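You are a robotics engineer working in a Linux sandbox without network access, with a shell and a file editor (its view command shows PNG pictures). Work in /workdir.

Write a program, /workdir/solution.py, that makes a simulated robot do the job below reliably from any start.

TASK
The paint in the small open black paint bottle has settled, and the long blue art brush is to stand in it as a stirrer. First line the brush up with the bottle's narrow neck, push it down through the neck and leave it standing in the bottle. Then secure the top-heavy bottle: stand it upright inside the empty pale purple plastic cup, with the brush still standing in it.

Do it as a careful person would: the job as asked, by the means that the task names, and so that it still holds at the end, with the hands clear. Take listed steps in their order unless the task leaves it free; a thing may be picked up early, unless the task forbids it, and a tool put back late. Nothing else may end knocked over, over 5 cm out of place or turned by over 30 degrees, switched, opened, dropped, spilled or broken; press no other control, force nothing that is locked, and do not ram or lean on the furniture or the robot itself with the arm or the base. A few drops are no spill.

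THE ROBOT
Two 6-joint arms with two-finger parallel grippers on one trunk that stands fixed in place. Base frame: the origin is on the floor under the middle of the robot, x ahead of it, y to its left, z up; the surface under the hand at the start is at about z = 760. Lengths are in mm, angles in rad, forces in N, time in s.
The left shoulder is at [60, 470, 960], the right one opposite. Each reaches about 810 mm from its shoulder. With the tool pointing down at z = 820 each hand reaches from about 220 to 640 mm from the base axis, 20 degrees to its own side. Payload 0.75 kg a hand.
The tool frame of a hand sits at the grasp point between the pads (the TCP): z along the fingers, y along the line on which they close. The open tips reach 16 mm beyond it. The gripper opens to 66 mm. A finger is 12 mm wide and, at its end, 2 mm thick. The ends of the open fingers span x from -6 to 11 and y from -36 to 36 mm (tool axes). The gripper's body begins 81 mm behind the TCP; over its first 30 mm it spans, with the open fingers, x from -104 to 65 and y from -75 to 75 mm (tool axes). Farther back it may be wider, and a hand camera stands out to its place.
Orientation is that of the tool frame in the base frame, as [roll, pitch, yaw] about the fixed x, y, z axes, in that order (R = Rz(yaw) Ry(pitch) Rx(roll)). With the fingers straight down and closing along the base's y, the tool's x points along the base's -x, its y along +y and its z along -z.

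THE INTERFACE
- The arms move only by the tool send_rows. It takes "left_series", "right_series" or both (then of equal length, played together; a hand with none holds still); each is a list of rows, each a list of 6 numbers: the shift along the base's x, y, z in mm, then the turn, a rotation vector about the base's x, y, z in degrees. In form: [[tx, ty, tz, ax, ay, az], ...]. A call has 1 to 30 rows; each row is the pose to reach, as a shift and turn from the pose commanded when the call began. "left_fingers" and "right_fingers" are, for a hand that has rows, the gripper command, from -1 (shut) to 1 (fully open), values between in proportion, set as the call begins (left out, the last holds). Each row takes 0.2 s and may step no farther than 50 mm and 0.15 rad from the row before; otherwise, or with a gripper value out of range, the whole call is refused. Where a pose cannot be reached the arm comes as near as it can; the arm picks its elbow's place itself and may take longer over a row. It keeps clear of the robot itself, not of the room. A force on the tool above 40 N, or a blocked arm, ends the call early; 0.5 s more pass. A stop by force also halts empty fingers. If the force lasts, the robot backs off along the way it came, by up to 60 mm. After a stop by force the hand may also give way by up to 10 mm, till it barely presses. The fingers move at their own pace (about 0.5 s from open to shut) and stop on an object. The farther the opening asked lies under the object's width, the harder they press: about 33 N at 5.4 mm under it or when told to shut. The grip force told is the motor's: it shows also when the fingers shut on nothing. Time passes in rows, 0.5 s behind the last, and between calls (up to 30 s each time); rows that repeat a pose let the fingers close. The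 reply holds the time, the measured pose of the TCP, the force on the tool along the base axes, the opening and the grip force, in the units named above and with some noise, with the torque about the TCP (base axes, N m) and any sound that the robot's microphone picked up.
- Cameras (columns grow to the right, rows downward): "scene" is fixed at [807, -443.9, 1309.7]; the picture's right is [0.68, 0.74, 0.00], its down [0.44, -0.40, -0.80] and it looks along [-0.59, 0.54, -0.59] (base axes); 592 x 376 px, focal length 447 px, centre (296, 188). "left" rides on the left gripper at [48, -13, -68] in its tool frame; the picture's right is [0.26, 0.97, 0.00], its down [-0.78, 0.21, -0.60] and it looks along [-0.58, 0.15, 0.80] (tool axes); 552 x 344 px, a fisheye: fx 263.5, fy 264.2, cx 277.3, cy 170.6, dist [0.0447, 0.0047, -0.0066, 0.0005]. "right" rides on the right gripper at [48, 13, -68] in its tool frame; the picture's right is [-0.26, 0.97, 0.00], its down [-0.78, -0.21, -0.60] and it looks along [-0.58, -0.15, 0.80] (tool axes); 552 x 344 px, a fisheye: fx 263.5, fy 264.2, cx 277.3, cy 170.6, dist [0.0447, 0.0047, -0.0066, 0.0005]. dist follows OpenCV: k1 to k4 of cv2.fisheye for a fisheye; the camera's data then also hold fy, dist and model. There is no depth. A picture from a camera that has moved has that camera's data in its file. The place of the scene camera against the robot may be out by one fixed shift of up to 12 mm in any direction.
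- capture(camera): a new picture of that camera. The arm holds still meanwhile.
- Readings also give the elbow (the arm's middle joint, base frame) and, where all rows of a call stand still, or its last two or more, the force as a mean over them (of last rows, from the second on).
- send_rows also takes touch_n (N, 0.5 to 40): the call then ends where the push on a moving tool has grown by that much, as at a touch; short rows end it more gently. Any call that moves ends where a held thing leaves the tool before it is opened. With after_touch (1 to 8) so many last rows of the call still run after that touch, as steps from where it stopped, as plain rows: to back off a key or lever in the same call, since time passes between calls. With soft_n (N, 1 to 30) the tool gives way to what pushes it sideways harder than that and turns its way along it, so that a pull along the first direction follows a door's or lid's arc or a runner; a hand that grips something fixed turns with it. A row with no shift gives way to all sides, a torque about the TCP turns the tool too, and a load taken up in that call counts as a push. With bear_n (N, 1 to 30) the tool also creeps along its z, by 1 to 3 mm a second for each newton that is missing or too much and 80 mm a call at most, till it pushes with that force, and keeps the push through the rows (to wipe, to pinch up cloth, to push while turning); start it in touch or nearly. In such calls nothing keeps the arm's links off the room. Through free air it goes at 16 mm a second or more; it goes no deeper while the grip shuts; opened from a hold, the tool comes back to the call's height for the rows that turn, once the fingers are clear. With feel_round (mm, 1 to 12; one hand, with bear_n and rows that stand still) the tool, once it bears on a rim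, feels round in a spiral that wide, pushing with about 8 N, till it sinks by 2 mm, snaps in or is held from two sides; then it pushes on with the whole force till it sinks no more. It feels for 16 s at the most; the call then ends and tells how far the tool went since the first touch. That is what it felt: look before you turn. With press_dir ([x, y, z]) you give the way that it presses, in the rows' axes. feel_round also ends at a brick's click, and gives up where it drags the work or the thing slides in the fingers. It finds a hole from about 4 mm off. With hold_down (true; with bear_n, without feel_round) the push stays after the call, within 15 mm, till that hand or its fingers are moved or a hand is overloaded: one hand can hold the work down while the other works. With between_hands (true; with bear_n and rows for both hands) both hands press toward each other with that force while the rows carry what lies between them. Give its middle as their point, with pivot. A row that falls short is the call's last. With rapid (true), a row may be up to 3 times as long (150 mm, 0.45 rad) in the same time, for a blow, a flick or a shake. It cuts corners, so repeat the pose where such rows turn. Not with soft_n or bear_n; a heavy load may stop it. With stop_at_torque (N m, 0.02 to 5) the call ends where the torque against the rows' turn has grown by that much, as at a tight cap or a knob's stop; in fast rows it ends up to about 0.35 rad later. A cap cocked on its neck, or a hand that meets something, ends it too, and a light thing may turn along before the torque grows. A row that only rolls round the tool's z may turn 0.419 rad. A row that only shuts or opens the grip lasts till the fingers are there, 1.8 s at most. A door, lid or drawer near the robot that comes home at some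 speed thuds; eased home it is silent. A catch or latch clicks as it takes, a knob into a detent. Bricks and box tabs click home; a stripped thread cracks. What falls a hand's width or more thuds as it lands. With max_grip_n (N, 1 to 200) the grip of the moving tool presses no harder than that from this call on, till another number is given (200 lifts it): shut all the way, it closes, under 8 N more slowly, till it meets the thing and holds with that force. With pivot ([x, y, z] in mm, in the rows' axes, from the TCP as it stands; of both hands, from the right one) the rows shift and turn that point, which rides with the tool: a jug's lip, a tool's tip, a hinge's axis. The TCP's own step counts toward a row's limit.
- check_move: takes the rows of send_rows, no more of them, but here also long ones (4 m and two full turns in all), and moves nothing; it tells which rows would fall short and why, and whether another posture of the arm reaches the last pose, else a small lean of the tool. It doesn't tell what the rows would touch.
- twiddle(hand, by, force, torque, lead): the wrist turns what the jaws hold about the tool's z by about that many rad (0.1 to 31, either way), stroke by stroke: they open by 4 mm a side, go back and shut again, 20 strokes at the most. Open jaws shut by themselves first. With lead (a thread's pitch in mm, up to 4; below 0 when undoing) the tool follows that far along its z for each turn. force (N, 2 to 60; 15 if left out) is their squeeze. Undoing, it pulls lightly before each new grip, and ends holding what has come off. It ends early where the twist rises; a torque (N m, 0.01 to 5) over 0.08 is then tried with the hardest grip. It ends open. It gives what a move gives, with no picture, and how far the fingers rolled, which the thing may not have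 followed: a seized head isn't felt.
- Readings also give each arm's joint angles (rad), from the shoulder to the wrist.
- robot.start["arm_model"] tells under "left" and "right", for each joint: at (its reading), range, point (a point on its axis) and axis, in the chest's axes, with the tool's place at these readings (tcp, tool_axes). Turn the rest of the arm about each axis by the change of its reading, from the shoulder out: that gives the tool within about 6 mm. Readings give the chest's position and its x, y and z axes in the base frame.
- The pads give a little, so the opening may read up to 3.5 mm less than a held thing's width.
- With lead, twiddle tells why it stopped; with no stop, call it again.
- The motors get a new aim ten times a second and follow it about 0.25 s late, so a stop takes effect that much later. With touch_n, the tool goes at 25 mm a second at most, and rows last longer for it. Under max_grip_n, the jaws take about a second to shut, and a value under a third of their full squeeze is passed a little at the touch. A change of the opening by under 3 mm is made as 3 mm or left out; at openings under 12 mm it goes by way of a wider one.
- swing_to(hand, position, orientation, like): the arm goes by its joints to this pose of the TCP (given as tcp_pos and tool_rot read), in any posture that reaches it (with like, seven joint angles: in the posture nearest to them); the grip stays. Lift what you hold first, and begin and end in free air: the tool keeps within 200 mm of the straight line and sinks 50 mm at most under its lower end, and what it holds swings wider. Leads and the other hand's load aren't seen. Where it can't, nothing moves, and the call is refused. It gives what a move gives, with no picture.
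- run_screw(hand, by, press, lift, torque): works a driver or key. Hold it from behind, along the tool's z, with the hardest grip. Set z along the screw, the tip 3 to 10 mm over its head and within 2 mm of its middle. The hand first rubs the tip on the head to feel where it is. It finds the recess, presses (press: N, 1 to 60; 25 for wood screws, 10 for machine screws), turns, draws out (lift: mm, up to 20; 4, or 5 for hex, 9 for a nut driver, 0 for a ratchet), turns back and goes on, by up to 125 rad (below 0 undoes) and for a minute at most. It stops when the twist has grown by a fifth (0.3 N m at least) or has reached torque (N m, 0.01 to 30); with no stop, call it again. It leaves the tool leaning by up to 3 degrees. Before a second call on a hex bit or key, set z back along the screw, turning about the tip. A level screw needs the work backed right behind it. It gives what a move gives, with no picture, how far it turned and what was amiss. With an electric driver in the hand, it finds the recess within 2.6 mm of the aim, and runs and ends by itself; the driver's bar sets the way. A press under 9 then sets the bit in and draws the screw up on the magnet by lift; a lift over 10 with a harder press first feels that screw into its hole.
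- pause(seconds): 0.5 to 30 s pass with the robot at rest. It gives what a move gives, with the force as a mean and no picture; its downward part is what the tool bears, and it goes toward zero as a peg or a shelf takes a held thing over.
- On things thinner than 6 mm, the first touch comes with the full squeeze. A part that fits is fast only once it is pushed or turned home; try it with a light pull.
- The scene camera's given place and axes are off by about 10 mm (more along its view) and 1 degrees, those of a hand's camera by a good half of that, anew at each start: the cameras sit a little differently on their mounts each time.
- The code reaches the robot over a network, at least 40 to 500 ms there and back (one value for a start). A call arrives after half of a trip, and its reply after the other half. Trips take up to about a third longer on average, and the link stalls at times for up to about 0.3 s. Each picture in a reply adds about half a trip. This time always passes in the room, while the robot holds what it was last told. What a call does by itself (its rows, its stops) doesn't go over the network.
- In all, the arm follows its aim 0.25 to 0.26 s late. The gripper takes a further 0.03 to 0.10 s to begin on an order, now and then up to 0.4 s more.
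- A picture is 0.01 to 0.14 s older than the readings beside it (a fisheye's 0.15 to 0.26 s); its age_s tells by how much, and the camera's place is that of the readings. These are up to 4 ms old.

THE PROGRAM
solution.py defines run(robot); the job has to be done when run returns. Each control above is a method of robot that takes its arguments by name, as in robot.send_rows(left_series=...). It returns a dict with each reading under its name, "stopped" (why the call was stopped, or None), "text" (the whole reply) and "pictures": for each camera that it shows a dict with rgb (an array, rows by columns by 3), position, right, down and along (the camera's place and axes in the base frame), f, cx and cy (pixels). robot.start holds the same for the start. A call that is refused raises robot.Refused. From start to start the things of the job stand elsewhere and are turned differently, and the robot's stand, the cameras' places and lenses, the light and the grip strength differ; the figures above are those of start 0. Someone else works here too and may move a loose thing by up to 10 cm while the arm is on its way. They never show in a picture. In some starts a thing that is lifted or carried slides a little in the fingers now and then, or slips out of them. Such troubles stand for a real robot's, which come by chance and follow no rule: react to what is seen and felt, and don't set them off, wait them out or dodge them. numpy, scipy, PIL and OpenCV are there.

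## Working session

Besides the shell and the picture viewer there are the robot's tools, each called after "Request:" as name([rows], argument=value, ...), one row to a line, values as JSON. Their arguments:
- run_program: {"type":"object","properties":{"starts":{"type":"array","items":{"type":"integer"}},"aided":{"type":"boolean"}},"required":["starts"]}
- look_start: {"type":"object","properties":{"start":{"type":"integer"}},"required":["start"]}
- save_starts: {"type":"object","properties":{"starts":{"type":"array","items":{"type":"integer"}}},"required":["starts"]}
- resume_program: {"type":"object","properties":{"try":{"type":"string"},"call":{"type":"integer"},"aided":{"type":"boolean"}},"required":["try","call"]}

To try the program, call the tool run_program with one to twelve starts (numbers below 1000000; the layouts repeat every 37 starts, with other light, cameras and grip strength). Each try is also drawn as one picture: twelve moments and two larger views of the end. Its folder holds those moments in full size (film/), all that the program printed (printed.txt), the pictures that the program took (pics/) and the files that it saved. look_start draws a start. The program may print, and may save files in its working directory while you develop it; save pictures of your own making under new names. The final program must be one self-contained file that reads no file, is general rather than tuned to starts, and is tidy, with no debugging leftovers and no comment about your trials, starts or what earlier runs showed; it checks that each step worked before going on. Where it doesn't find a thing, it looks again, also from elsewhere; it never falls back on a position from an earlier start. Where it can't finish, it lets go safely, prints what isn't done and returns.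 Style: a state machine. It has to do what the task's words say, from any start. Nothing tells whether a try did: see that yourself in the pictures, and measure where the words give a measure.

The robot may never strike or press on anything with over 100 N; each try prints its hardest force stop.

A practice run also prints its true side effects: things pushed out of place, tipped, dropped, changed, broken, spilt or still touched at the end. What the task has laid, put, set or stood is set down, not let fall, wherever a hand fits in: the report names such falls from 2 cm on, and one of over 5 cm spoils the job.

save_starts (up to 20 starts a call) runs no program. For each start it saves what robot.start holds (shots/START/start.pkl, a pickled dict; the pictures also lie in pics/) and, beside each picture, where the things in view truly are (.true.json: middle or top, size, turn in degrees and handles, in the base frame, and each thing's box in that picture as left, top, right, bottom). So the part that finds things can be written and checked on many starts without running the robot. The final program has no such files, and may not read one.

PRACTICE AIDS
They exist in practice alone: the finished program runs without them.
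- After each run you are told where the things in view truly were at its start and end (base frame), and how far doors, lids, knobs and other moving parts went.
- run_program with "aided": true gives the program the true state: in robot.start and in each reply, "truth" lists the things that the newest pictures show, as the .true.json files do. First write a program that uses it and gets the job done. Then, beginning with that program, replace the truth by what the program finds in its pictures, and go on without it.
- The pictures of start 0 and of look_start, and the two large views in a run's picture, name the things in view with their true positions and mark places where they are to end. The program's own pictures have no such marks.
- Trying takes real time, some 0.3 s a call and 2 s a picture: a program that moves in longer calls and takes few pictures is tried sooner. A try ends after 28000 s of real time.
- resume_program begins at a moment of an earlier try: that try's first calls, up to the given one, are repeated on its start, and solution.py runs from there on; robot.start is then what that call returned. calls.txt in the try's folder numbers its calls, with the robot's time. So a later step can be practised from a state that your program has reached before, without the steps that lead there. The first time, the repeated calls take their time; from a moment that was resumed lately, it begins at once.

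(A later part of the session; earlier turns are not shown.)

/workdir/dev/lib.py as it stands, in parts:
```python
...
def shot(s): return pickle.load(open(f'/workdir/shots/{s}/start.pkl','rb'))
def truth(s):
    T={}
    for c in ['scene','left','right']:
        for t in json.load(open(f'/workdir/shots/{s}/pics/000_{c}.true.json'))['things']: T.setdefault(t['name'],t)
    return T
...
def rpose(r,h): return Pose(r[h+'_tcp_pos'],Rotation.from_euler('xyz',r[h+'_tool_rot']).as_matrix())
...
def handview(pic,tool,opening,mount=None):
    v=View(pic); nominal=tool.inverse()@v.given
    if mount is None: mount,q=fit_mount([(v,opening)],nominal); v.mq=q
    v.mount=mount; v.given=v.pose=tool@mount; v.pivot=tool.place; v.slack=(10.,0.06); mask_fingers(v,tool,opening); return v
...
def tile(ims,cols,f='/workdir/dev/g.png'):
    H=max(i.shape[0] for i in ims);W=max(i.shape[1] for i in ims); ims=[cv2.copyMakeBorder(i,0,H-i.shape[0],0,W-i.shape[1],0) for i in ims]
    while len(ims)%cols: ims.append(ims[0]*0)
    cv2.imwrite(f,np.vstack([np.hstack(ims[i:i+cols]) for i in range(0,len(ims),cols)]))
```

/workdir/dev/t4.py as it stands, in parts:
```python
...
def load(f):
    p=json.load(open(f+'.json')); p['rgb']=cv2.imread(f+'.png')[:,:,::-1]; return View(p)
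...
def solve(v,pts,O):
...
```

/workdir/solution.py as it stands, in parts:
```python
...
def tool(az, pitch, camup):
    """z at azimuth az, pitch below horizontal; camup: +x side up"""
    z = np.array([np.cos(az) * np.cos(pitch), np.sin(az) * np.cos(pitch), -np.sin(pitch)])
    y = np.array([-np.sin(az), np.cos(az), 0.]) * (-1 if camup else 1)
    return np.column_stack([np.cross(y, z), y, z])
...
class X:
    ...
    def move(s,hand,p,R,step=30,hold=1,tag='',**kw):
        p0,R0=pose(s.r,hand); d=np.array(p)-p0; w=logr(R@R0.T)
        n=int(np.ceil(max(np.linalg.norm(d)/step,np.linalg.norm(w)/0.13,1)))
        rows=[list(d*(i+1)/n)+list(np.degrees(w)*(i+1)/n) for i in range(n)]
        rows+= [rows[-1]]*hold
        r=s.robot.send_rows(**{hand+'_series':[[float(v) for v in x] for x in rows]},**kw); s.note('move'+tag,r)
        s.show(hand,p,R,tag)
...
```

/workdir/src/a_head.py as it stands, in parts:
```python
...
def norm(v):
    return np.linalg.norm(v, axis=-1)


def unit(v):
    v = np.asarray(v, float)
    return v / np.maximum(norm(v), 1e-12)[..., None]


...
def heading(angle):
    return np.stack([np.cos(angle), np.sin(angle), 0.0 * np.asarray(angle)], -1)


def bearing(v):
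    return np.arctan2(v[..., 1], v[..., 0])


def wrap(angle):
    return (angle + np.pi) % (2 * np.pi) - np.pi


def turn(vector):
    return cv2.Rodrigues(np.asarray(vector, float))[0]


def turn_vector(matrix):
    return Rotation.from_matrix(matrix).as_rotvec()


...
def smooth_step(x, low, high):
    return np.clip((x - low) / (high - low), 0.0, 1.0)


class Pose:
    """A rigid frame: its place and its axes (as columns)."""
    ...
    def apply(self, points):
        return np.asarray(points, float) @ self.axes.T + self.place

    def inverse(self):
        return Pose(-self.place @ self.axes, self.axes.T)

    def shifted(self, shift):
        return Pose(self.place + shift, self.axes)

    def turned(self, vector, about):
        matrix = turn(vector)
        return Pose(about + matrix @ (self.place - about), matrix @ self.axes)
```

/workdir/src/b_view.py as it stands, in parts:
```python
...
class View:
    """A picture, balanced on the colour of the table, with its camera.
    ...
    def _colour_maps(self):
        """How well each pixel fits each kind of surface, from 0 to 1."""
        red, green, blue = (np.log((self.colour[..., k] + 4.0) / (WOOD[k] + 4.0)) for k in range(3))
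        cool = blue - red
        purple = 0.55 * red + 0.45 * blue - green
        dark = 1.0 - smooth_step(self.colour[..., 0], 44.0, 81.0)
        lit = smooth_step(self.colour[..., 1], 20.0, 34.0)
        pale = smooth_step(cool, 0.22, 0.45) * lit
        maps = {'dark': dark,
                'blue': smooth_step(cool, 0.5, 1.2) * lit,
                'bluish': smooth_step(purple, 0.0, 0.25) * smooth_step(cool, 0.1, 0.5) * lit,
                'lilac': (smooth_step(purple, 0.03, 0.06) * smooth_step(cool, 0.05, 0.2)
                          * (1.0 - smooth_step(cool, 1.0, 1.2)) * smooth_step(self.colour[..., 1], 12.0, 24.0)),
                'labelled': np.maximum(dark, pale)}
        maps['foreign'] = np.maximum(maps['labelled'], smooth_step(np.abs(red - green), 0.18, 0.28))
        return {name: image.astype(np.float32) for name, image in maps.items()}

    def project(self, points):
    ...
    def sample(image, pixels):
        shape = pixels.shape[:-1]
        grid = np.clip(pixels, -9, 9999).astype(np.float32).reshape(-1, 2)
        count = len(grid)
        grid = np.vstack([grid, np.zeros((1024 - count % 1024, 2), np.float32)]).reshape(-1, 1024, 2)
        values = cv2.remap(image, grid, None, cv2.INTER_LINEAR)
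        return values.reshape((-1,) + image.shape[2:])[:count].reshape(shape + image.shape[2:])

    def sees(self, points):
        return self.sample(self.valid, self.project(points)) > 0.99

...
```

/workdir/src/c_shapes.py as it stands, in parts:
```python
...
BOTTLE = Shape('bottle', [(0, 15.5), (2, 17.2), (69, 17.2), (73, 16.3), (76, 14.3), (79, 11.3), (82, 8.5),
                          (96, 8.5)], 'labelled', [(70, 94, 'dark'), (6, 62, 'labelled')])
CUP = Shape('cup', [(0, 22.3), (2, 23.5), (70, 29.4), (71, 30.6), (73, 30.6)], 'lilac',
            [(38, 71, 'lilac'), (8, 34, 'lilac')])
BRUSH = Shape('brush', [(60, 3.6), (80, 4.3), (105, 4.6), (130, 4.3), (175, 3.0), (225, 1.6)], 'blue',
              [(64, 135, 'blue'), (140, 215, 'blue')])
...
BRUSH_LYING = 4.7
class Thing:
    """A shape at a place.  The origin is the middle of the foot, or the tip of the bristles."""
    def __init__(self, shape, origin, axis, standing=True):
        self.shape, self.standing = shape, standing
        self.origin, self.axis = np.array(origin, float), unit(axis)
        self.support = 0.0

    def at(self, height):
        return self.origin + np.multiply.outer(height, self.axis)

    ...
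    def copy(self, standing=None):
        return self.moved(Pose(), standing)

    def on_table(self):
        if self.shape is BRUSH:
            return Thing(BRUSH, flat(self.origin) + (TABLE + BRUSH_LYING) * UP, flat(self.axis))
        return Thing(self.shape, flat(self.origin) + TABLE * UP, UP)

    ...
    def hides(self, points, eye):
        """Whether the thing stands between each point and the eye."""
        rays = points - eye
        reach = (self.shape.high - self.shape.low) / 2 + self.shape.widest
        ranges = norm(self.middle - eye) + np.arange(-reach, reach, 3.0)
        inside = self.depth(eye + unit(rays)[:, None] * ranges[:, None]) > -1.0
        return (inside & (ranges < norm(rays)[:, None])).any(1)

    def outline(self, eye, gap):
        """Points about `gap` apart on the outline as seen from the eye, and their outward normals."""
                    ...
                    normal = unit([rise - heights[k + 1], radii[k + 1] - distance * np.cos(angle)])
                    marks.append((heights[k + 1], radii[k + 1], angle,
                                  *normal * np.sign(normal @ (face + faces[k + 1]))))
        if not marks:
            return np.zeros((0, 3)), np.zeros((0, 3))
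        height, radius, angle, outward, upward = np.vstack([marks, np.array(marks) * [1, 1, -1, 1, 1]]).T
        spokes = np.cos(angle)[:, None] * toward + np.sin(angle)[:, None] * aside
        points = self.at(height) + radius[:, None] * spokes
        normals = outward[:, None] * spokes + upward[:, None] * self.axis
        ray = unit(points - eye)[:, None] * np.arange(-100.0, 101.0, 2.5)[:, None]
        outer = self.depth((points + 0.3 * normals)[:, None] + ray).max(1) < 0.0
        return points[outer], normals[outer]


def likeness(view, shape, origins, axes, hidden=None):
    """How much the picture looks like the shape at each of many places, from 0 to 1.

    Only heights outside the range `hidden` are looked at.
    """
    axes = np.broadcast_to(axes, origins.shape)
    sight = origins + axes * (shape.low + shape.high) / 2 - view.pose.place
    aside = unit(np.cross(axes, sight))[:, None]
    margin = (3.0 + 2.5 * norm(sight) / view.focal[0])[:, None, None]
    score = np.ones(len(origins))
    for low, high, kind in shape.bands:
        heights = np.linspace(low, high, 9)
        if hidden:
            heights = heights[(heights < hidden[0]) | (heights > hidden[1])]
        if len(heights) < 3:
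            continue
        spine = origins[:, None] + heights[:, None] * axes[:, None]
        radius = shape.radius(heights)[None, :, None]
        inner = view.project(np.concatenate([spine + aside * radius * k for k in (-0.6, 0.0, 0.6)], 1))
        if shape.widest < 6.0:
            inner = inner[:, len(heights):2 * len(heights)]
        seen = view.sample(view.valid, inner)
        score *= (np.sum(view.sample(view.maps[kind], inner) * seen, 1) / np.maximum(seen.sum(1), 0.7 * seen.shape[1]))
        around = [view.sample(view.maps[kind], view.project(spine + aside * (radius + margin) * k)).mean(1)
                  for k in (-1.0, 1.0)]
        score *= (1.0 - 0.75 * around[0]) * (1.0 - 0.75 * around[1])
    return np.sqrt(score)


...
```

View /workdir/dev/g.png

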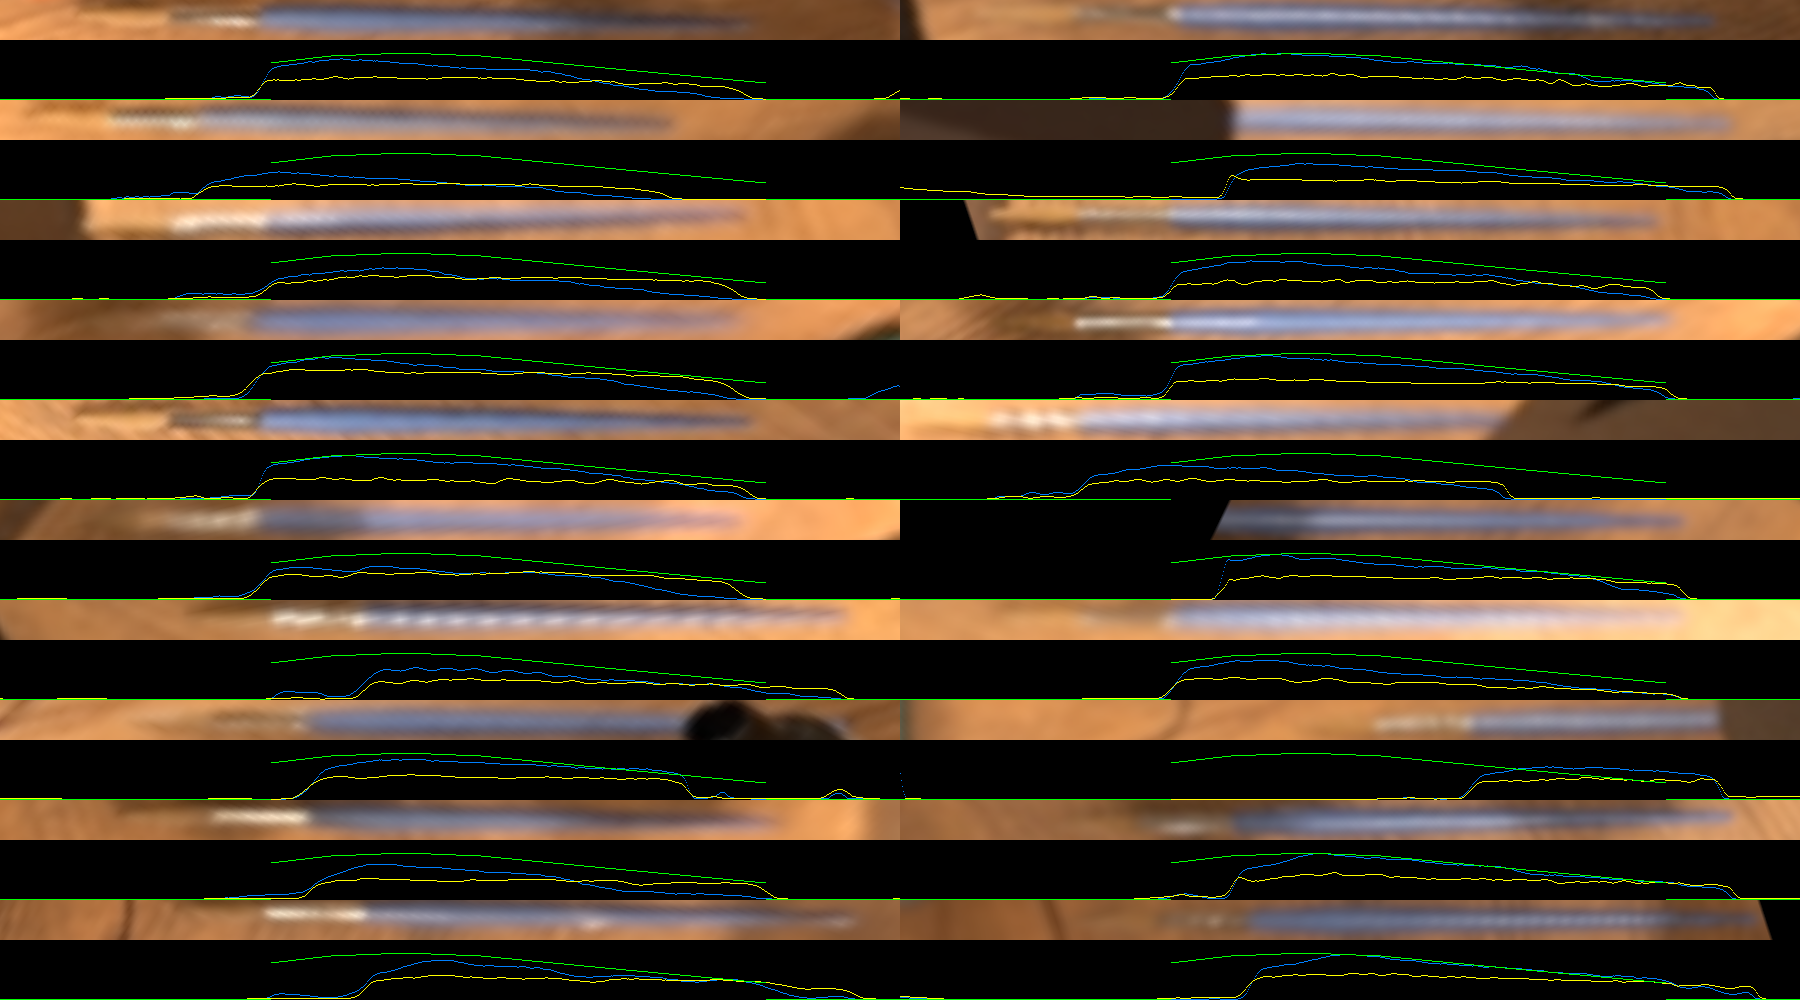

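```bash
cd /workdir; python - <<'E'
s=open('src/b_view.py').read()
old=s[s.index("        maps = {'dark': dark,"):s.index("                'lilac': (smooth")]
new='''        deep = smooth_step(cool, 1.1, 1.4)
        maps = {'dark': dark,
                'blue': np.maximum(deep, smooth_step(cool, 0.5, 1.2) * smooth_step(purple, 0.02, 0.07)) * lit,
                'tinted': np.maximum(deep, smooth_step(cool, 0.1, 0.4) * smooth_step(purple, 0.03, 0.09)) * lit,
'''
s=s.replace(old,new); open('src/b_view.py','w').write(s)

s=open('src/c_shapes.py').read()
s=s.replace("[(60, 3.6), (80, 4.3), (105, 4.6), (130, 4.3), (175, 3.0), (225, 1.6)]","[(60, 3.8), (75, 4.4), (90, 4.6), (110, 4.3), (175, 2.9), (224, 1.7)]")
s=s.replace("normals = outward[:, None] * spokes + upward[:, None] * self.axis","normals = outward[:, None] * spokes + (upward * (np.abs(upward) > 0.1))[:, None] * self.axis")
s=s[:s.index("def likeness(")]
open('src/c_shapes.py','w').write(s)
open('src/c_x_search.py','w').write('''# ---------------------------------------------------------------- finding things in pictures

def likeness(view, shape, origins, axes, hidden=None):
    """How much the picture looks like the shape at each of many places, from 0 to 1.

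    Only heights outside the range `hidden` are looked at.
    """
    axes = np.broadcast_to(axes, origins.shape)
    sight = origins + axes * (shape.low + shape.high) / 2 - view.pose.place
    aside = unit(np.cross(axes, sight))[:, None]
    margin = (3.0 + 2.5 * norm(sight) / view.focal[0])[:, None, None]
    score = np.ones(len(origins))
    for low, high, kind in shape.bands:
        heights = np.linspace(low, high, 9)
        if hidden:
            heights = heights[(heights < hidden[0]) | (heights > hidden[1])]
        if len(heights) < 3:
            continue
        spine = origins[:, None] + heights[:, None] * axes[:, None]
        radius = shape.radius(heights)[None, :, None]
        shares = (0.0,) if shape is BRUSH else (-0.6, 0.0, 0.6)
        inner = view.project(np.concatenate([spine + aside * radius * k for k in shares], 1))
        seen = view.sample(view.valid, inner)
        score *= np.sum(view.sample(view.maps[kind], inner) * seen, 1) / np.maximum(seen.sum(1), 0.6 * seen.shape[1])
        for side in (-1.0, 1.0):
            beside = view.project(spine + aside * (radius + margin) * side)
            seen = view.sample(view.valid, beside)
            score *= 1.0 - 0.75 * np.mean(view.sample(view.maps[kind], beside) * seen + 0.4 * (1.0 - seen), 1)
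    return np.sqrt(score)


def best_places(shape, origins, axes, scores, count, standing):
    """The best few of the places scored, each well apart from the better ones."""
    axes = np.broadcast_to(axes, origins.shape)
    middles = origins + axes * (shape.low + shape.high) / 2
    found, scores = [], scores.copy()
    while len(found) < count and scores.max() > 0.2:
        k = np.argmax(scores)
        found.append(Thing(shape, origins[k], axes[k], standing))
        scores[norm(middles - middles[k]) < 0.45 * (shape.high - shape.low)] = 0.0
    return found


def search_table(view, shape):
    """Likely places of a shape that rests on the table within the arms' reach."""
    step = 3.0 if shape is BRUSH else 5.0
    x, y = np.meshgrid(np.arange(200.0, 700.0, step), np.arange(-450.0, 450.0, step))
    places = np.column_stack([x.ravel(), y.ravel(), np.full(x.size, TABLE)])
    if shape is BRUSH:
        places += BRUSH_LYING * UP
        hint = view.sample(view.maps['blue'] * view.valid, view.project(places))
        places = places[np.argsort(-hint)[:min(600, np.sum(hint > 0.35))]]
        axes = np.tile(heading(np.radians(np.arange(0.0, 180.0, 2.0))), (len(places), 1))
        origins = np.repeat(places, 90, 0) - axes * (shape.low + shape.high) / 2
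    else:
        low, high, kind = shape.bands[0]
        hint = view.sample(view.maps[kind] * view.valid, view.project(places + UP * (low + high) / 2))
        origins, axes = places[hint > 0.3], UP
    if not len(origins):
        return []
    return best_places(shape, origins, axes, likeness(view, shape, origins, axes), 3, True)


def search_near(view, guess, spread, tilt, hidden=None):
    """The likeliest places within `spread` mm and `tilt` rad of a guess, across the view."""
    middle = guess.middle
    sight = unit(middle - view.pose.place)
    aside = unit(np.cross(guess.axis, sight))
    slender = guess.shape is BRUSH
    steps = np.arange(-spread, spread + 0.1, 1.5 if slender else 2.5)
    shifts = np.array([a * aside + b * np.cross(sight, aside) for a in steps for b in ([0.0] if slender else steps)])
    tilts = np.array([turn(sight * a) @ guess.axis for a in np.linspace(-tilt, tilt, 21 if slender else 3)])
    axes = np.tile(tilts, (len(shifts), 1))
    shifts = np.repeat(shifts, len(tilts), 0)
    origins = middle + shifts - axes * norm(middle - guess.origin)
    scores = likeness(view, guess.shape, origins, axes, hidden) * (1.0 - 0.15 * (norm(shifts) / spread) ** 2)
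    return best_places(guess.shape, origins, axes, scores, 2, guess.standing)


def slide_along(view, brush, reach, hidden=None):
    """Shift the brush along its line to where the picture shows the handle.

    Gives how clearly the handle is thicker at the bristles' end (below 0: at the other end).
    """
    shifts = np.arange(-reach, reach + 0.1, 0.5)
    heights = np.arange(BRUSH.low - reach, BRUSH.high + reach + 0.1, 0.5)
    spine = brush.at(heights)
    sight = spine - view.pose.place
    half = 6.0 + 2.5 * norm(sight) / view.focal[0]
    aside = unit(np.cross(brush.axis, sight)) * half[:, None]
    pixels = view.project(spine[:, None] + aside[:, None] * np.linspace(-1.0, 1.0, 17)[:, None])
    tinted = view.sample(view.maps['tinted'], pixels)
    shown, ground = tinted[:, 7:10].max(1), tinted[:, [0, -1]].min(1)
    dark = view.sample(view.maps['dark'], pixels[:, 8])
    trust = view.sample(view.valid, pixels[:, 8]) * (1.0 - dark * (1.0 - shown)) * (1.0 - ground)
    if hidden:
        trust[(heights > hidden[0]) & (heights < hidden[1])] = 0.0
    length = len(heights) - len(shifts) + 1
    score = np.convolve(trust * (2.0 * shown - 1.0), np.ones(length), 'valid') - 0.1 * np.abs(shifts)
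    best = np.argmax(score)
    brush.origin = brush.at(shifts[best])
    handle = slice(best, best + length)
    weight = (trust * shown)[handle] + 1e-6
    width = (view.sample(view.maps['blue'], pixels).mean(1) * half)[handle]
    along = heights[handle] - np.average(heights[handle], weights=weight)
    return -np.mean(weight * along * width) / 25.0


def sighting(view, thing, hidden=None, may_turn=False, others=()):
    """Fit a thing that was roughly found to one picture.  Gives it in the camera's frame, with its `support`."""
    pose, given = view.pose, view.given
    view.given, thing, taper = pose, thing.copy(), 0.0
    if thing.shape is BRUSH:
        taper = slide_along(view, thing, 90.0 if may_turn else 45.0, hidden)
        if may_turn and taper < 0.0:
            thing, taper = Thing(BRUSH, 2 * thing.middle - thing.origin, -thing.axis), -taper
    fit([view], [thing], screens=others)
    if thing.shape is BRUSH:
        slide_along(view, thing, 15.0, hidden)
    seen = thing.moved(view.pose.inverse())
    seen.support = thing.support * likeness(view, thing.shape, thing.origin[None], thing.axis, hidden)[0]
    seen.taper = taper
    view.pose, view.given = pose, given
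    return seen


# ---------------------------------------------------------------- fitting things and cameras to pictures

def robust_solution(rows, targets, weights, prior_rows, prior_targets, scale):
    """Least squares that pays less and less heed to rows that miss by more than `scale`."""
    solution = np.zeros(rows.shape[1])
    for spread in (3.0, 2.0, 1.0, 1.0):
        heed = weights / (1.0 + ((rows @ solution - targets) / (scale * spread)) ** 2)
        normal = rows.T @ (rows * heed[:, None]) + prior_rows.T @ prior_rows
        solution = np.linalg.solve(normal + 1e-6 * np.eye(len(normal)),
                                   rows.T @ (heed * targets) + prior_rows.T @ prior_targets)
    return solution


def outline_marks(view, thing, screens, reach):
    """Points of a thing's outline, their normals, and the offset, weight and scale of the edges near them."""
    eye = view.pose.place
    points, normals = thing.outline(eye, max(1.5, 3.0 * norm(thing.middle - eye) / view.focal[0]))
    shown = view.sees(points)
    for other in screens:
        if other is not thing:
            shown &= ~other.hides(points, eye)
    points, normals = points[shown], normals[shown]
    edges = view.edges(points, normals, thing.shape.kind, reach) if len(points) else (np.zeros(0),) * 3
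    return (points, normals, *edges), max(len(points), 0.6 * len(shown), 10)


def sighting_marks(view, thing, seen):
    """Marks that draw both ends of a thing onto the lines of sight on which they were seen."""
    ends = np.array([thing.shape.low, thing.shape.high] * 2, float)
    points, aims = thing.at(ends), view.pose.apply(seen.at(ends))
    sight = aims - view.pose.place
    normals = unit(np.cross(view.pose.axes @ seen.axis, sight))
    normals[2:] = np.cross(unit(sight[2:]), normals[2:])
    gain = view.focal[0] / norm(sight)
    return points, normals, np.sum((aims - points) * normals, 1) * gain, np.array([2.0, 2.0, 0.5, 0.5]), gain


def fit(views, things, sightings=None, screens=()):
    """Move the things and the cameras until the outlines match the pictures.

    `sightings` maps (view number, thing number) to the thing as found in that picture alone;
    without it every thing must already lie within a few pixels of its place in every picture.
    Each thing's `support` becomes the least share of its outline that lies on a clear edge.
    """
    first = [thing.copy() for thing in things]
    pairs = list(sightings or itertools.product(range(len(views)), range(len(things))))
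    size = 6 * (len(views) + len(things)) + len(pairs)
    bloom, counts = np.zeros(len(pairs)), np.ones(len(pairs))
    for reach in (0, 0, 0, 4, 3, 2, 2) if sightings else (6, 4, 3, 2, 2):
        rows, targets, weights, owners = [], [], [], []
        for number, (v, t) in enumerate(pairs):
            view, thing = views[v], things[t]
            if reach:
                marks, counts[number] = outline_marks(view, thing, [*things, *screens], reach)
            else:
                marks = sighting_marks(view, thing, sightings[v, t])
            points, normals, offset, weight, gain = marks
            block = np.zeros((len(points), size))
            column = 6 * (len(views) + t)
            block[:, 6 * v:6 * v + 6] = -np.hstack([normals, np.cross(points - view.pose.place, normals)])
            block[:, column:column + 6] = np.hstack([normals, np.cross(points - thing.middle, normals)])
            block *= gain[:, None]
            block[:, size - len(pairs) + number] = reach > 0
            rows.append(block)
            targets.append(offset - bloom[number])
            weights.append(weight)
            owners.append(np.full(len(points), number))
        rows, targets, weights, owners = np.vstack(rows), *map(np.concatenate, (targets, weights, owners))
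        step = robust_solution(rows, targets, weights, *fit_priors(views, things, first, bloom),
                               max(0.7, reach / 4.0) if reach else 10.0)
        for v, view in enumerate(views):
            view.pose = view.pose.turned(step[6 * v + 3:6 * v + 6], view.pose.place).shifted(step[6 * v:6 * v + 3])
        for t, thing in enumerate(things):
            change = step[6 * (len(views) + t):][:6]
            moved = thing.moved(Pose().turned(change[3:], thing.middle).shifted(change[:3]))
            thing.origin, thing.axis = moved.origin, moved.axis
        bloom += step[size - len(pairs):]
    agrees = (np.abs(rows @ step - targets) < 1.2) & (weights > 0.25)
    for t, thing in enumerate(things):
        thing.support = min((np.sum(agrees[owners == number]) / counts[number]
                             for number, pair in enumerate(pairs) if pair[1] == t), default=0.0)


def fit_priors(views, things, first, bloom):
    """Rows that hold the cameras near their readings and the things near where they began."""
    size = 6 * (len(views) + len(things)) + len(bloom)
    rows, targets = np.zeros((size, size)), np.zeros(size)
    eye = np.eye(3)
    for v, view in enumerate(views):
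        shift, twist = slice(6 * v, 6 * v + 3), slice(6 * v + 3, 6 * v + 6)
        error = view.pose @ view.given.inverse()
        pivot = error.apply(view.pivot)
        rows[shift, shift] = eye / view.slack[0]
        rows[shift, twist] = np.cross(pivot - view.pose.place, eye) / view.slack[0]
        targets[shift] = (view.pivot - pivot) / view.slack[0]
        rows[twist, twist] = eye / view.slack[1]
        targets[twist] = -turn_vector(error.axes) / view.slack[1]
    for t, (thing, start) in enumerate(zip(things, first), len(views)):
        shift, twist = slice(6 * t, 6 * t + 3), slice(6 * t + 3, 6 * t + 6)
        place_slack, axis_slack = np.full(3, 60.0), np.full(3, 0.2)
        if thing.standing:
            start, place_slack[2] = start.on_table(), 0.1
            axis_slack = np.array([0.3, 0.3, 0.002]) if thing.shape is BRUSH else np.full(3, 0.001)
        rows[shift, shift] = eye / place_slack
        targets[shift] = (start.middle - thing.middle) / place_slack
        rows[twist, twist] = np.cross(thing.axis, eye) / axis_slack[:, None] + 5.0 * np.outer(thing.axis, thing.axis)
        targets[twist] = (start.axis - thing.axis) / axis_slack
    index = np.arange(size - len(bloom), size)
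    rows[index, index], targets[index] = 1.0 / 0.2, -bloom / 0.2
    return rows, targets


''')
s=open('src/c_shapes.py').read()
s=s.replace("        self.support = 0.0\n","        self.support = self.taper = 0.0\n"); open('src/c_shapes.py','w').write(s)
E
cat > dev/t8.py <<'E'
exec(open('dev/lib.py').read())
NAMES={'bottle':'black paint bottle','cup':'plastic cup','brush':'art brush'}
rec=[]; t0=time.time()
for s in range(37):
    d=shot(s); T=truth(s); 
    for c in ('scene','left','right'):
        v=View(d['pictures'][c]) if c=='scene' else handview(d['pictures'][c],rpose(d,c),66.)
        for sh in (BOTTLE,CUP,BRUSH):
            t=T[NAMES[sh.name]]; cen=np.array(t['centre'])
            for th in search_table(v,sh):
                se=sighting(v,th,may_turn=True); th=se.moved(v.pose)
                mid=th.at(112.5) if sh is BRUSH else th.origin
                err=norm((mid-cen)[:2]); ok=err<(55 if c=='scene' else 70)+30*(sh is BRUSH)
                fl=0
                if sh is BRUSH: fl=np.degrees(wrap(bearing(-th.axis)-np.radians(t['yaw'])))
                rec.append((s,c,sh.name,ok,se.taper,se.support,0,err,fl))
pickle.dump(rec,open('dev/rec.pkl','wb')); print(time.time()-t0)
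for name in NAMES:
    for c in ('scene','hand'):
        R=[r for r in rec if r[2]==name and (r[1]=='scene')==(c=='scene')]
        best={}
        for r in R:
            if r[3] and r[5]>best.get(r[:2],(0,))[0]: best[r[:2]]=(r[5],r)
        g=sorted(best.values(),key=lambda x:x[0])
        print(name,c,'true n',len(g),'err med/max',np.median([x[1][7] for x in g]).round(),np.max([x[1][7] for x in g]).round(),'score pct',np.percentile([x[0] for x in g],[10,25,50,90]),' low:',[(x[1][0],x[1][1][0],round(float(x[1][5]),2)) for x in g[:6]])
        b=sorted([r for r in R if not r[3]],key=lambda r:-r[5]); print('    false',[(r[0],r[1][0],round(float(r[5]),2),int(r[7])) for r in b[:6]])
        if name=='brush':
            print('    taper pct',np.percentile([x[1][4] for x in g],[5,25,50,90]),'flipped',[(r[0],r[1][0],round(float(r[4]),2),round(float(r[5]),2)) for _,r in g if abs(r[8])>90])
E
python dev/t8.py
```

```text
36.02368092536926
bottle scene true n 37 err med/max 17.0 43.0 score pct [0.64 0.76 0.82 0.96]  low: [(28, 's', 0.5), (33, 's', 0.58), (23, 's', 0.58), (35, 's', 0.62), (16, 's', 0.66), (3, 's', 0.68)]
    false [(8, 's', 0.5, 308), (30, 's', 0.47, 353), (15, 's', 0.45, 421), (16, 's', 0.45, 277), (32, 's', 0.42, 408), (24, 's', 0.41, 304)]
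bottle hand true n 40 err med/max 13.0 31.0 score pct [0.27 0.54 0.68 0.9 ]  low: [(31, 'l', 0.14), (10, 'l', 0.17), (0, 'r', 0.19), (13, 'l', 0.24), (1, 'l', 0.27), (25, 'r', 0.31)]
    false [(30, 'l', 0.39, 407), (26, 'l', 0.37, 330), (20, 'l', 0.33, 370), (31, 'r', 0.29, 156), (28, 'r', 0.28, 218), (19, 'r', 0.27, 132)]
cup scene true n 37 err med/max 18.0 48.0 score pct [0.64 0.75 0.88 0.98]  low: [(5, 's', 0.58), (35, 's', 0.62), (33, 's', 0.62), (16, 's', 0.62), (29, 's', 0.64), (7, 's', 0.67)]
    false [(10, 's', 0.23, 307), (33, 's', 0.07, 249), (20, 's', 0.06, 92), (30, 's', 0.06, 365), (21, 's', 0.05, 78), (35, 's', 0.02, 280)]
cup hand true n 62 err med/max 15.0 53.0 score pct [0.11 0.2  0.43 0.96]  low: [(24, 'r', 0.03), (21, 'l', 0.03), (34, 'l', 0.04), (6, 'l', 0.07), (36, 'l', 0.1), (35, 'r', 0.1)]
    false [(34, 'l', 0.11, 314), (13, 'r', 0.09, 349), (16, 'r', 0.09, 346), (30, 'r', 0.08, 258), (32, 'l', 0.08, 364), (21, 'l', 0.07, 166)]
brush scene true n 37 err med/max 18.0 45.0 score pct [0.32 0.43 0.57 0.75]  low: [(10, 's', 0.07), (35, 's', 0.24), (22, 's', 0.24), (16, 's', 0.3), (17, 's', 0.33), (1, 's', 0.34)]
    false [(21, 's', 0.21, 495), (30, 's', 0.13, 618), (14, 's', 0.13, 326), (6, 's', 0.11, 232), (34, 's', 0.1, 306), (15, 's', 0.07, 649)]
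    taper pct [0.4  0.89 1.23 1.78] flipped []
brush hand true n 55 err med/max 15.0 65.0 score pct [0.41 0.54 0.64 0.81]  low: [(14, 'r', 0.11), (30, 'l', 0.16), (5, 'r', 0.26), (7, 'l', 0.33), (26, 'l', 0.33), (32, 'r', 0.39)]
    false [(23, 'l', 0.1, 648), (13, 'l', 0.1, 671), (10, 'l', 0.09, 628), (31, 'l', 0.07, 556), (28, 'l', 0.07, 556), (1, 'l', 0.06, 709)]
    taper pct [0.26 0.57 1.04 1.49] flipped [(5, 'r', 0.1, 0.26)]
```

```bash
cd /workdir; cat > src/e_kinematics.py <<'E'
# ---------------------------------------------------------------- the arms as a model

UPPER_ARM, FOREARM, HAND_LENGTH, CRANK = 305.9, 300.0, 199.7, 0.1974
LOWEST = np.array([-3.054, -1.815, 0.035, -3.054, -1.833, -3.054]) + 0.08
HIGHEST = np.array([3.054, 1.222, 3.107, 3.054, 2.199, 3.054]) - 0.08
WIDE_OPEN = 66.0


def shoulder(hand):
    return np.array([60.0, -470.0 * SIDE[hand], 960.0])


def about(axis, angles):
    """Turn matrices about a base axis (0 to 2) for an array of angles."""
    i, j = (axis + 1) % 3, (axis + 2) % 3
    matrices = np.zeros(np.shape(angles) + (3, 3))
    matrices[..., axis, axis] = 1.0
    matrices[..., i, i] = matrices[..., j, j] = np.cos(angles)
    matrices[..., j, i] = np.sin(angles)
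    matrices[..., i, j] = -np.sin(angles)
    return matrices


def arm_frames(hand, joints):
    """The place and axes of the tool, the wrist and the elbow for an array of postures."""
    waist, lift, bend, roll, pitch, spin = np.moveaxis(np.asarray(joints, float), -1, 0)
    base = about(2, SIDE[hand] * waist)
    elbow = shoulder(hand) + UPPER_ARM * (base @ about(1, lift + CRANK))[..., 2]
    forearm = base @ about(1, lift + bend)
    wrist = elbow + FOREARM * forearm[..., 2]
    axes = forearm @ about(2, SIDE[hand] * roll) @ about(1, pitch) @ about(2, SIDE[hand] * spin)
    return wrist + HAND_LENGTH * axes[..., 2], axes, wrist, elbow


def tool_pose(hand, joints):
    return Pose(*arm_frames(hand, joints)[:2])


def postures(hand, poses):
    """Joint angles for each pose, with the wrist bent either way: (2, poses, 6).  NaN where out of reach."""
    axes = np.array([pose.axes for pose in poses])
    reach = np.array([pose.place for pose in poses]) - HAND_LENGTH * axes[..., 2] - shoulder(hand)
    cosine = (norm(reach) ** 2 - UPPER_ARM ** 2 - FOREARM ** 2) / (2 * UPPER_ARM * FOREARM)
    bend = np.arccos(np.clip(cosine, -1.0, 1.0))
    lift = (np.arctan2(norm(reach[:, :2]), reach[:, 2])
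            - np.arctan2(FOREARM * np.sin(bend), UPPER_ARM + FOREARM * np.cos(bend)))
    rest = np.swapaxes(about(2, bearing(reach)) @ about(1, lift + bend), 1, 2) @ axes
    joints = np.array([np.column_stack([
        SIDE[hand] * bearing(reach), lift - CRANK, bend + CRANK,
        SIDE[hand] * np.arctan2(way * rest[:, 1, 2], way * rest[:, 0, 2]),
        way * np.arccos(np.clip(rest[:, 2, 2], -1.0, 1.0)),
        SIDE[hand] * np.arctan2(way * rest[:, 2, 1], -way * rest[:, 2, 0])]) for way in (1.0, -1.0)])
    joints[((joints < LOWEST) | (joints > HIGHEST)).any(-1) | (cosine > 0.97)] = np.nan
    return joints


def aimed(azimuth, pitch, camera_up=False):
    """Tool axes with the fingers pointing `pitch` below the horizon and closing sideways."""
    axes = about(2, azimuth) @ about(1, np.pi / 2 + pitch)
    return axes * [-1.0, -1.0, 1.0] if camera_up else axes


def line(start, end, step=20.0, turn_step=0.08):
    """Poses on the straight way from one pose to another, without the first."""
    shift, twist = end.place - start.place, turn_vector(end.axes @ start.axes.T)
    count = int(np.ceil(max(norm(shift) / step, norm(twist) / turn_step, 1.0)))
    return [start.turned(twist * t, start.place).shifted(shift * t) for t in np.arange(1, count + 1) / count]


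FINGER_BALLS = np.array([(3, 3, 9, 7), (2, 8, -10, 13), (0, 14, -35, 21), (-3, 16, -60, 24)], float)
HAND_BALLS = np.array([(0, -52, -96, 27), (0, 0, -100, 32), (0, 52, -96, 27), (-45, 0, -112, 35), (-76, 0, -108, 34),
                       (47, 0, -78, 24), (35, 0, -105, 28), (0, 0, -148, 36)], float)


def arm_balls(hand, joints, opening, load=None):
    """Balls (x, y, z, radius) that cover an arm in each posture: first its fingers, last its load."""
    place, axes, wrist, elbow = arm_frames(hand, joints)
    fingers = FINGER_BALLS + [0.0, opening / 2, 0.0, 0.0]

    def carried(balls):
        centres = place[..., None, :] + balls[:, :3] @ np.swapaxes(axes, -1, -2)
        return np.concatenate([centres, np.broadcast_to(balls[:, 3:], centres.shape[:-1] + (1,))], -1)

    def link(start, end, shares):
        centres = start[..., None, :] + np.array(shares)[:, None] * (end - start)[..., None, :]
        return np.concatenate([centres, np.full(centres.shape[:-1] + (1,), 36.0)], -1)

    return np.concatenate([carried(np.vstack([fingers, fingers * [1, -1, 1, 1], HAND_BALLS])),
                           link(wrist, elbow, (0.0, 0.17, 0.35, 0.55, 0.75, 1.0)),
                           link(elbow, shoulder(hand), (0.25, 0.5)), carried(thing_balls([load]))], -2)


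def thing_balls(things):
    """Balls that cover the things given."""
    chains = {BOTTLE: [(15, 20), (40, 19), (62, 20), (87, 11)], CUP: [(22, 30), (52, 37)],
              BRUSH: [(height, 6) for height in range(5, 230, 18)]}
    return np.array([(*thing.at(height), radius) for thing in things if thing
                     for height, radius in chains[thing.shape]]).reshape(-1, 4)


def ball_gaps(balls, others):
    """How far each of the balls is from the nearest of the others."""
    if not len(others):
        return np.full(balls.shape[:-1], 999.0)
    squares = (np.sum(balls[..., :3] ** 2, -1)[..., None] - 2 * balls[..., :3] @ others[:, :3].T
               + np.sum(others[:, :3] ** 2, -1))
    return (np.sqrt(np.maximum(squares, 0.0)) - others[:, 3]).min(-1) - balls[..., 3]


E
cat > src/g_arm.py <<'E'
# ---------------------------------------------------------------- driving an arm

class Setback(Exception):
    """A step did not go as planned."""


class Arm:
    """One arm, steered by its joint readings.

    Friction leaves each joint some play between its command and its reading.  The arm
    keeps count of where in that play each joint stands and takes it up before a move.
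    """

    def __init__(self, robot, hand):
        self.robot, self.hand = robot, hand
        self.play = np.array([2.3, 15.0, 6.0, 1.8, 2.6, 1.8]) / 1000.0
        self.slack = np.zeros(6)
        self.load = self.mount = self.sample_view = None
        self.read(robot.start)

    def read(self, reply):
        self.joints = np.delete(np.array(reply[self.hand + '_joint angles'], float), 2)
        self.tool = tool_pose(self.hand, self.joints)
        self.opening = reply[self.hand + '_opening']
        self.stopped = reply.get('stopped')
        self.reply = reply

    def balls(self):
        return arm_balls(self.hand, self.joints, self.opening, self.load)

    def course(self, poses):
        """Joint angles that lead through the poses from where the arm is, or None."""
        options = postures(self.hand, poses)
        steps = np.abs(np.diff(options, axis=1, prepend=np.broadcast_to(self.joints, (2, 1, 6)))).max((1, 2))
        steps = np.nan_to_num(steps, nan=9.0)
        return options[np.argmin(steps)] if steps.min() < 0.7 else None

    def follow(self, course):
        """Drive through a list of postures in one call."""
        start, before = self.joints, self.slack
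        origin = tool_pose(self.hand, start + before)
        slack, last, commands = before, start, []
        for joints in course:
            slack = np.where(np.abs(joints - last) > 0.0004, self.play * np.sign(joints - last), slack)
            commands += [last + slack] if not commands else []
            commands.append(joints + slack)
            last = joints
        rows, pose = [], origin
        for joints in commands:
            for pose in line(pose, tool_pose(self.hand, joints), 48.0, 0.14):
                twist = np.degrees(turn_vector(pose.axes @ origin.axes.T))
                rows.append([*map(float, pose.place - origin.place), *map(float, twist)])
        self.read(self.robot.send_rows(**{self.hand + '_series': rows + rows[-1:]}))
        lag = commands[-1] - self.joints
        self.slack = np.zeros(6) if self.stopped else np.clip(lag, -self.play, self.play)
        if self.stopped:
            raise Setback(f'the {self.hand} arm was stopped: {self.stopped}')

    def go(self, goal, step=20.0, within=2.0, tries=3):
        """Move the tool in a straight line, `step` mm a row, and trim until it is `within` mm of the goal."""
        for _ in range(tries):
            course = self.course(line(self.tool, goal, step))
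            if course is None:
                raise Setback(f'the {self.hand} arm has no straight way to its goal')
            for first in range(0, len(course), 20):
                self.follow(course[first:first + 20])
            if self.miss(goal) <= within:
                break

    def miss(self, goal):
        return max(norm(goal.place - self.tool.place), 100.0 * norm(turn_vector(goal.axes @ self.tool.axes.T)))

    def swing(self, joints):
        """Go to a posture by the joints, through free air."""
        start, goal = self.joints, tool_pose(self.hand, joints)
        self.read(self.robot.swing_to(
            hand=self.hand, position=goal.place.tolist(), like=np.insert(joints, 2, 0.0).tolist(),
            orientation=Rotation.from_matrix(goal.axes).as_euler('xyz').tolist()))
        self.slack = np.clip(self.slack + joints - start, -self.play, self.play)
        if self.stopped:
            raise Setback(f'the {self.hand} arm was stopped: {self.stopped}')

    def set_fingers(self, opening, **options):
        value = 2.0 * opening / WIDE_OPEN - 1.0
        self.read(self.robot.send_rows(**{self.hand + '_series': [[0.0] * 6] * 4, self.hand + '_fingers': value},
                                       **options))


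E
cat > dev/e4.py <<'E'
import pickle
def run(robot):
    np.set_printoptions(linewidth=200,suppress=True,precision=1)
    A={h:Arm(robot,h) for h in HANDS}; log=[('start',robot.start)]
    a=A['right']; print('fk err',a.tool.place-a.reply['right_tcp_pos'])
    def cap(c,tag):
        r=robot.capture(camera=c); log.append((tag,r,{h:(A[h].joints,A[h].opening) for h in HANDS}))
    for h in HANDS:
        for y in (90,300):
            g=Pose([300,-SIDE[h]*y,1040],aimed(0,np.pi/2)); q=postures(h,[g])[0,0]
            if h=='right' and y==90: A['left'].swing(postures('left',[Pose([300,300,1040],aimed(0,np.pi/2))])[0,0])
            A[h].swing(q); print('swing',A[h].tool.place-g.place,1000*(A[h].joints-q),A[h].reply['time']); cap(h,'survey')
    cap('scene','survey')
    rng=np.random.default_rng(1)
    for p,az,pitch in (([450,60,1010],0.5,0.1),([420,130,1000],1.3,0.0)):
        g=Pose(p,aimed(az,pitch)); Q=postures('right',[g])[:,0]; print(Q*100); q=Q[np.nanargmin(np.abs(Q-a.joints).max(1))]
        a.swing(q); print('swing',a.tool.place-g.place,1000*(a.joints-q),a.reply['time'])
        for d in ([0,0,0],[0,0,-30],[2,0,0],[0,-2,0],[0,0,2],[0,0,-2],[-1,1,-30],[1,1,-30],[5,-5,5],[0,0,50]):
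            g=g.shifted(d); out=[]
            for k in range(4):
                q0=a.joints; s0=a.slack; want=a.course([g])[0]-q0
                a.go(g,10.,tries=1); out.append(str(a.tool.place-g.place))
                if k==0: out.append(f'want {1000*want} got {1000*(a.joints-q0)}')
                if a.miss(g)<0.6: break
            print(d,' '.join(out),a.reply['right_force'])
    print(a.reply['text'])
    pickle.dump(log,open('log.pkl','wb'))
E
cat src/*.py dev/e4.py > solution.py
```

```text
(no output)
```

Request:
run_program(starts=[4])

```text
start 4: the program ran to its end; ended at 122 s after 89 calls; force stops 0; side effects: none; picture: runs/007_start4/film.png
truly, at the start (base frame, mm): art brush middle [446.0, -58.0, 765.0], turned 122.0 degrees; paint black top [500.0, 181.0, 764.0], turned 29.0 degrees; black paint bottle middle [500.0, 181.0, 808.0], turned 29.0 degrees; lilac cup top [388.0, 142.0, 764.0], turned 141.0 degrees; marker pen cap middle [342.0, 438.0, 877.0], turned 90.0 degrees; marker pen cap middle [327.0, 452.0, 877.0], turned 90.0 degrees; plastic cup middle [388.0, 142.0, 797.0], turned 141.0 degrees; marker pen middle [342.0, 438.0, 827.0], turned 90.0 degrees; marker pen middle [327.0, 452.0, 827.0], turned 90.0 degrees; ball of twine middle [480.0, 450.0, 795.0], turned 90.0 degrees; pen pot middle [350.0, 460.0, 809.0], turned 90.0 degrees; black lacing cord middle [560.0, -5.0, 761.0]; punch lever middle [593.0, -170.0, 826.0], turned to -0.0 degrees (shut 0.0, open 24.0); lid middle [520.0, 240.0, 768.0], turned 90.0 degrees; awl middle [618.0, -42.0, 767.0], turned -93.0 degrees; mask cut-out middle [595.0, 95.0, 761.0], turned -180.0 degrees
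truly, at the end (base frame, mm): art brush middle [446.0, -58.0, 765.0], turned 122.0 degrees; paint black top [500.0, 181.0, 764.0], turned 29.0 degrees; black paint bottle middle [500.0, 181.0, 808.0], turned 29.0 degrees; lilac cup top [388.0, 142.0, 764.0], turned 141.0 degrees; plastic cup middle [388.0, 142.0, 797.0], turned 141.0 degrees; marker pen cap middle [342.0, 438.0, 877.0], turned 90.0 degrees; marker pen cap middle [327.0, 452.0, 877.0], turned 90.0 degrees; lid middle [520.0, 240.0, 768.0], turned 90.0 degrees; marker pen middle [342.0, 438.0, 827.0], turned 90.0 degrees; mask cut-out middle [595.0, 95.0, 761.0], turned -180.0 degrees; marker pen middle [327.0, 452.0, 827.0], turned 90.0 degrees; black lacing cord middle [560.0, -5.0, 761.0]; pen pot middle [350.0, 460.0, 809.0], turned 90.0 degrees; awl middle [618.0, -42.0, 767.0], turned -93.0 degrees; rinse jar middle [720.0, 134.0, 813.0], turned 90.0 degrees; ball of twine middle [480.0, 450.0, 795.0], turned 90.0 degrees
truly, parts that move: punch lever turns from 0 (shut) to 24 (open) degrees: -0 at the start, -0 to -0 on the way, -0 at the end
.8 -13.6] [ 4.1  4.2 17.6 -5.9 14.7  3.2] 68.2
[0, 0, 0] [ 1.4  0.4 -1.4] want [ -4.1  -4.2 -17.6   5.9 -14.7  -3.2] got [ -5.   2. -23.  10. -16.  -3.] [0.5 0.6 0.6] [ 0.7  0.3 -0.8] [ 1.   0.  -1.9] [12.8, 15.1, -8.1]
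[0, 0, -30] [-0.9 -1.1  7.7] want [  0.9  50.   11.5  52.  -50.5 -61. ] got [  0.  33.  18.  42. -47. -47.] [ 0.1 -1.2 -3.4] [-0.   1.1  1. ] [-0.2  1.1  1.8] [6.3, 12.2, -1.8]
[2, 0, 0] [ 0.4 -0.4 -1.1] want [-4.2  2.7 -1.9 -7.3  1.9  9.1] got [-4.  3.  0. -2.  4.  5.] [ 0.8 -0.2 -0.6] [-0.1  0.1  0.3] [-0.9, 0.0, 3.7]
[0, -2, 0] [-2.2  0.9 -3.5] want [-2.6 -5.2  9.8 -1.8 -3.2 -3.1] got [ -1.   0.  10. -10.  -7.   4.] [-1.4  0.7 -3.6] [ 0.6 -0.2 -3.9] [ 1.8 -1.3  1.6] [12.6, 18.9, -9.1]
[0, 0, 2] [ 0.2 -0.6 -0.7] want [ 2.4  0.  -2.4 -7.   1.   7.9] got [  0.   0.  -2. -18.   0.  14.] [ 0.3 -0.5  0.4] [-0.3 -0.8  0.4] [-1.2 -0.5 -1.5] [-10.0, -14.7, 0.1]
[0, 0, -2] [-0.5  0.4  2.8] want [-1.6  4.8 -7.2 -4.8 -0.2  1.9] got [ 0.  0. -7. -3.  3.  4.] [-0.5  0.4  2.8] [ 1.  -1.1  3. ] [ 2.2 -1.5  2.7] [2.6, 3.1, 5.5]
[-1, 1, -30] [-0.2 -0.8  0.9] want [  5.1  64.1  -5.1  32.9 -43.5 -44.9] got [  5.  60.   0.  35. -44. -50.] [ 0.  -0.3 -6.5] [ 0.1  0.5 -4.9] [-0.1  0.6 -5.9] [5.6, 10.0, -7.0]
[1, 1, -30] [-1.4 -1.4  7.6] want [ -0.2  58.9 -16.4  36.8 -43.2 -48. ] got [  0.  42.  -2.  42. -52. -53.] [-0.4 -0.2  2. ] [-0.1 -0.  -1.1] [-0.1 -0.  -1.1] [-8.8, -12.7, 5.1]
[5, -5, 5] [-0.3  0.4 -8. ] want [-14.  -13.9   8.1 -19.4  -5.8  13.5] got [-12.   0.   5. -12.  -5.   4.] [-1.   0.6  1.1] [ 0.3 -0.3  1.9] [0.2 0.  2.1] [-8.8, -12.2, 1.7]
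[0, 0, 50] [ 0.5  1.7 -6.8] want [   1.  -101.6   13.2  -58.5   76.6   79.5] got [  0. -85.   0. -73.  77.  89.] [1.1 1.4 3.2] [0.4 0.  1.1] [ 0.4 -2.3 -1.7] [8.5, 10.2, 0.7]
time: 122.4
left_tcp_pos: [299.8, 300.0, 1035.2]
left_tool_rot: [3.131, -0.014, -3.138]
left_force: [1.2, -0.3, 0.6]
left_ft_torque: [-0.01, 0.02, 0.02]
left_opening: 66.0
left_grasp_force: 0.0
left_joint angles: [0.616, -0.199, 0.0, 1.873, 0.0, 1.485, 0.62]
left_elbow: [59.0, 471.0, 1266.1]
right_tcp_pos: [426.9, 122.5, 964.4]
right_tool_rot: [0.11, 1.567, 1.403]
right_force: [8.5, 10.2, 0.7]
right_ft_torque: [-0.46, 0.04, -0.19]
right_opening: 66.0
right_grasp_force: 0.1
right_joint angles: [0.908, 0.798, 0.0, 1.349, -0.639, -0.682, 0.524]
right_elbow: [218.1, -268.1, 1126.9]
right joints allow a turn about the tool's z of: [2.443, -3.491]
chest position: [0.1, -0.0, 960.0]
chest axes: [[1.0, 0.0, 0.0], [0.0, 1.0, 0.0], [0.0, 0.0, 1.0]]
```

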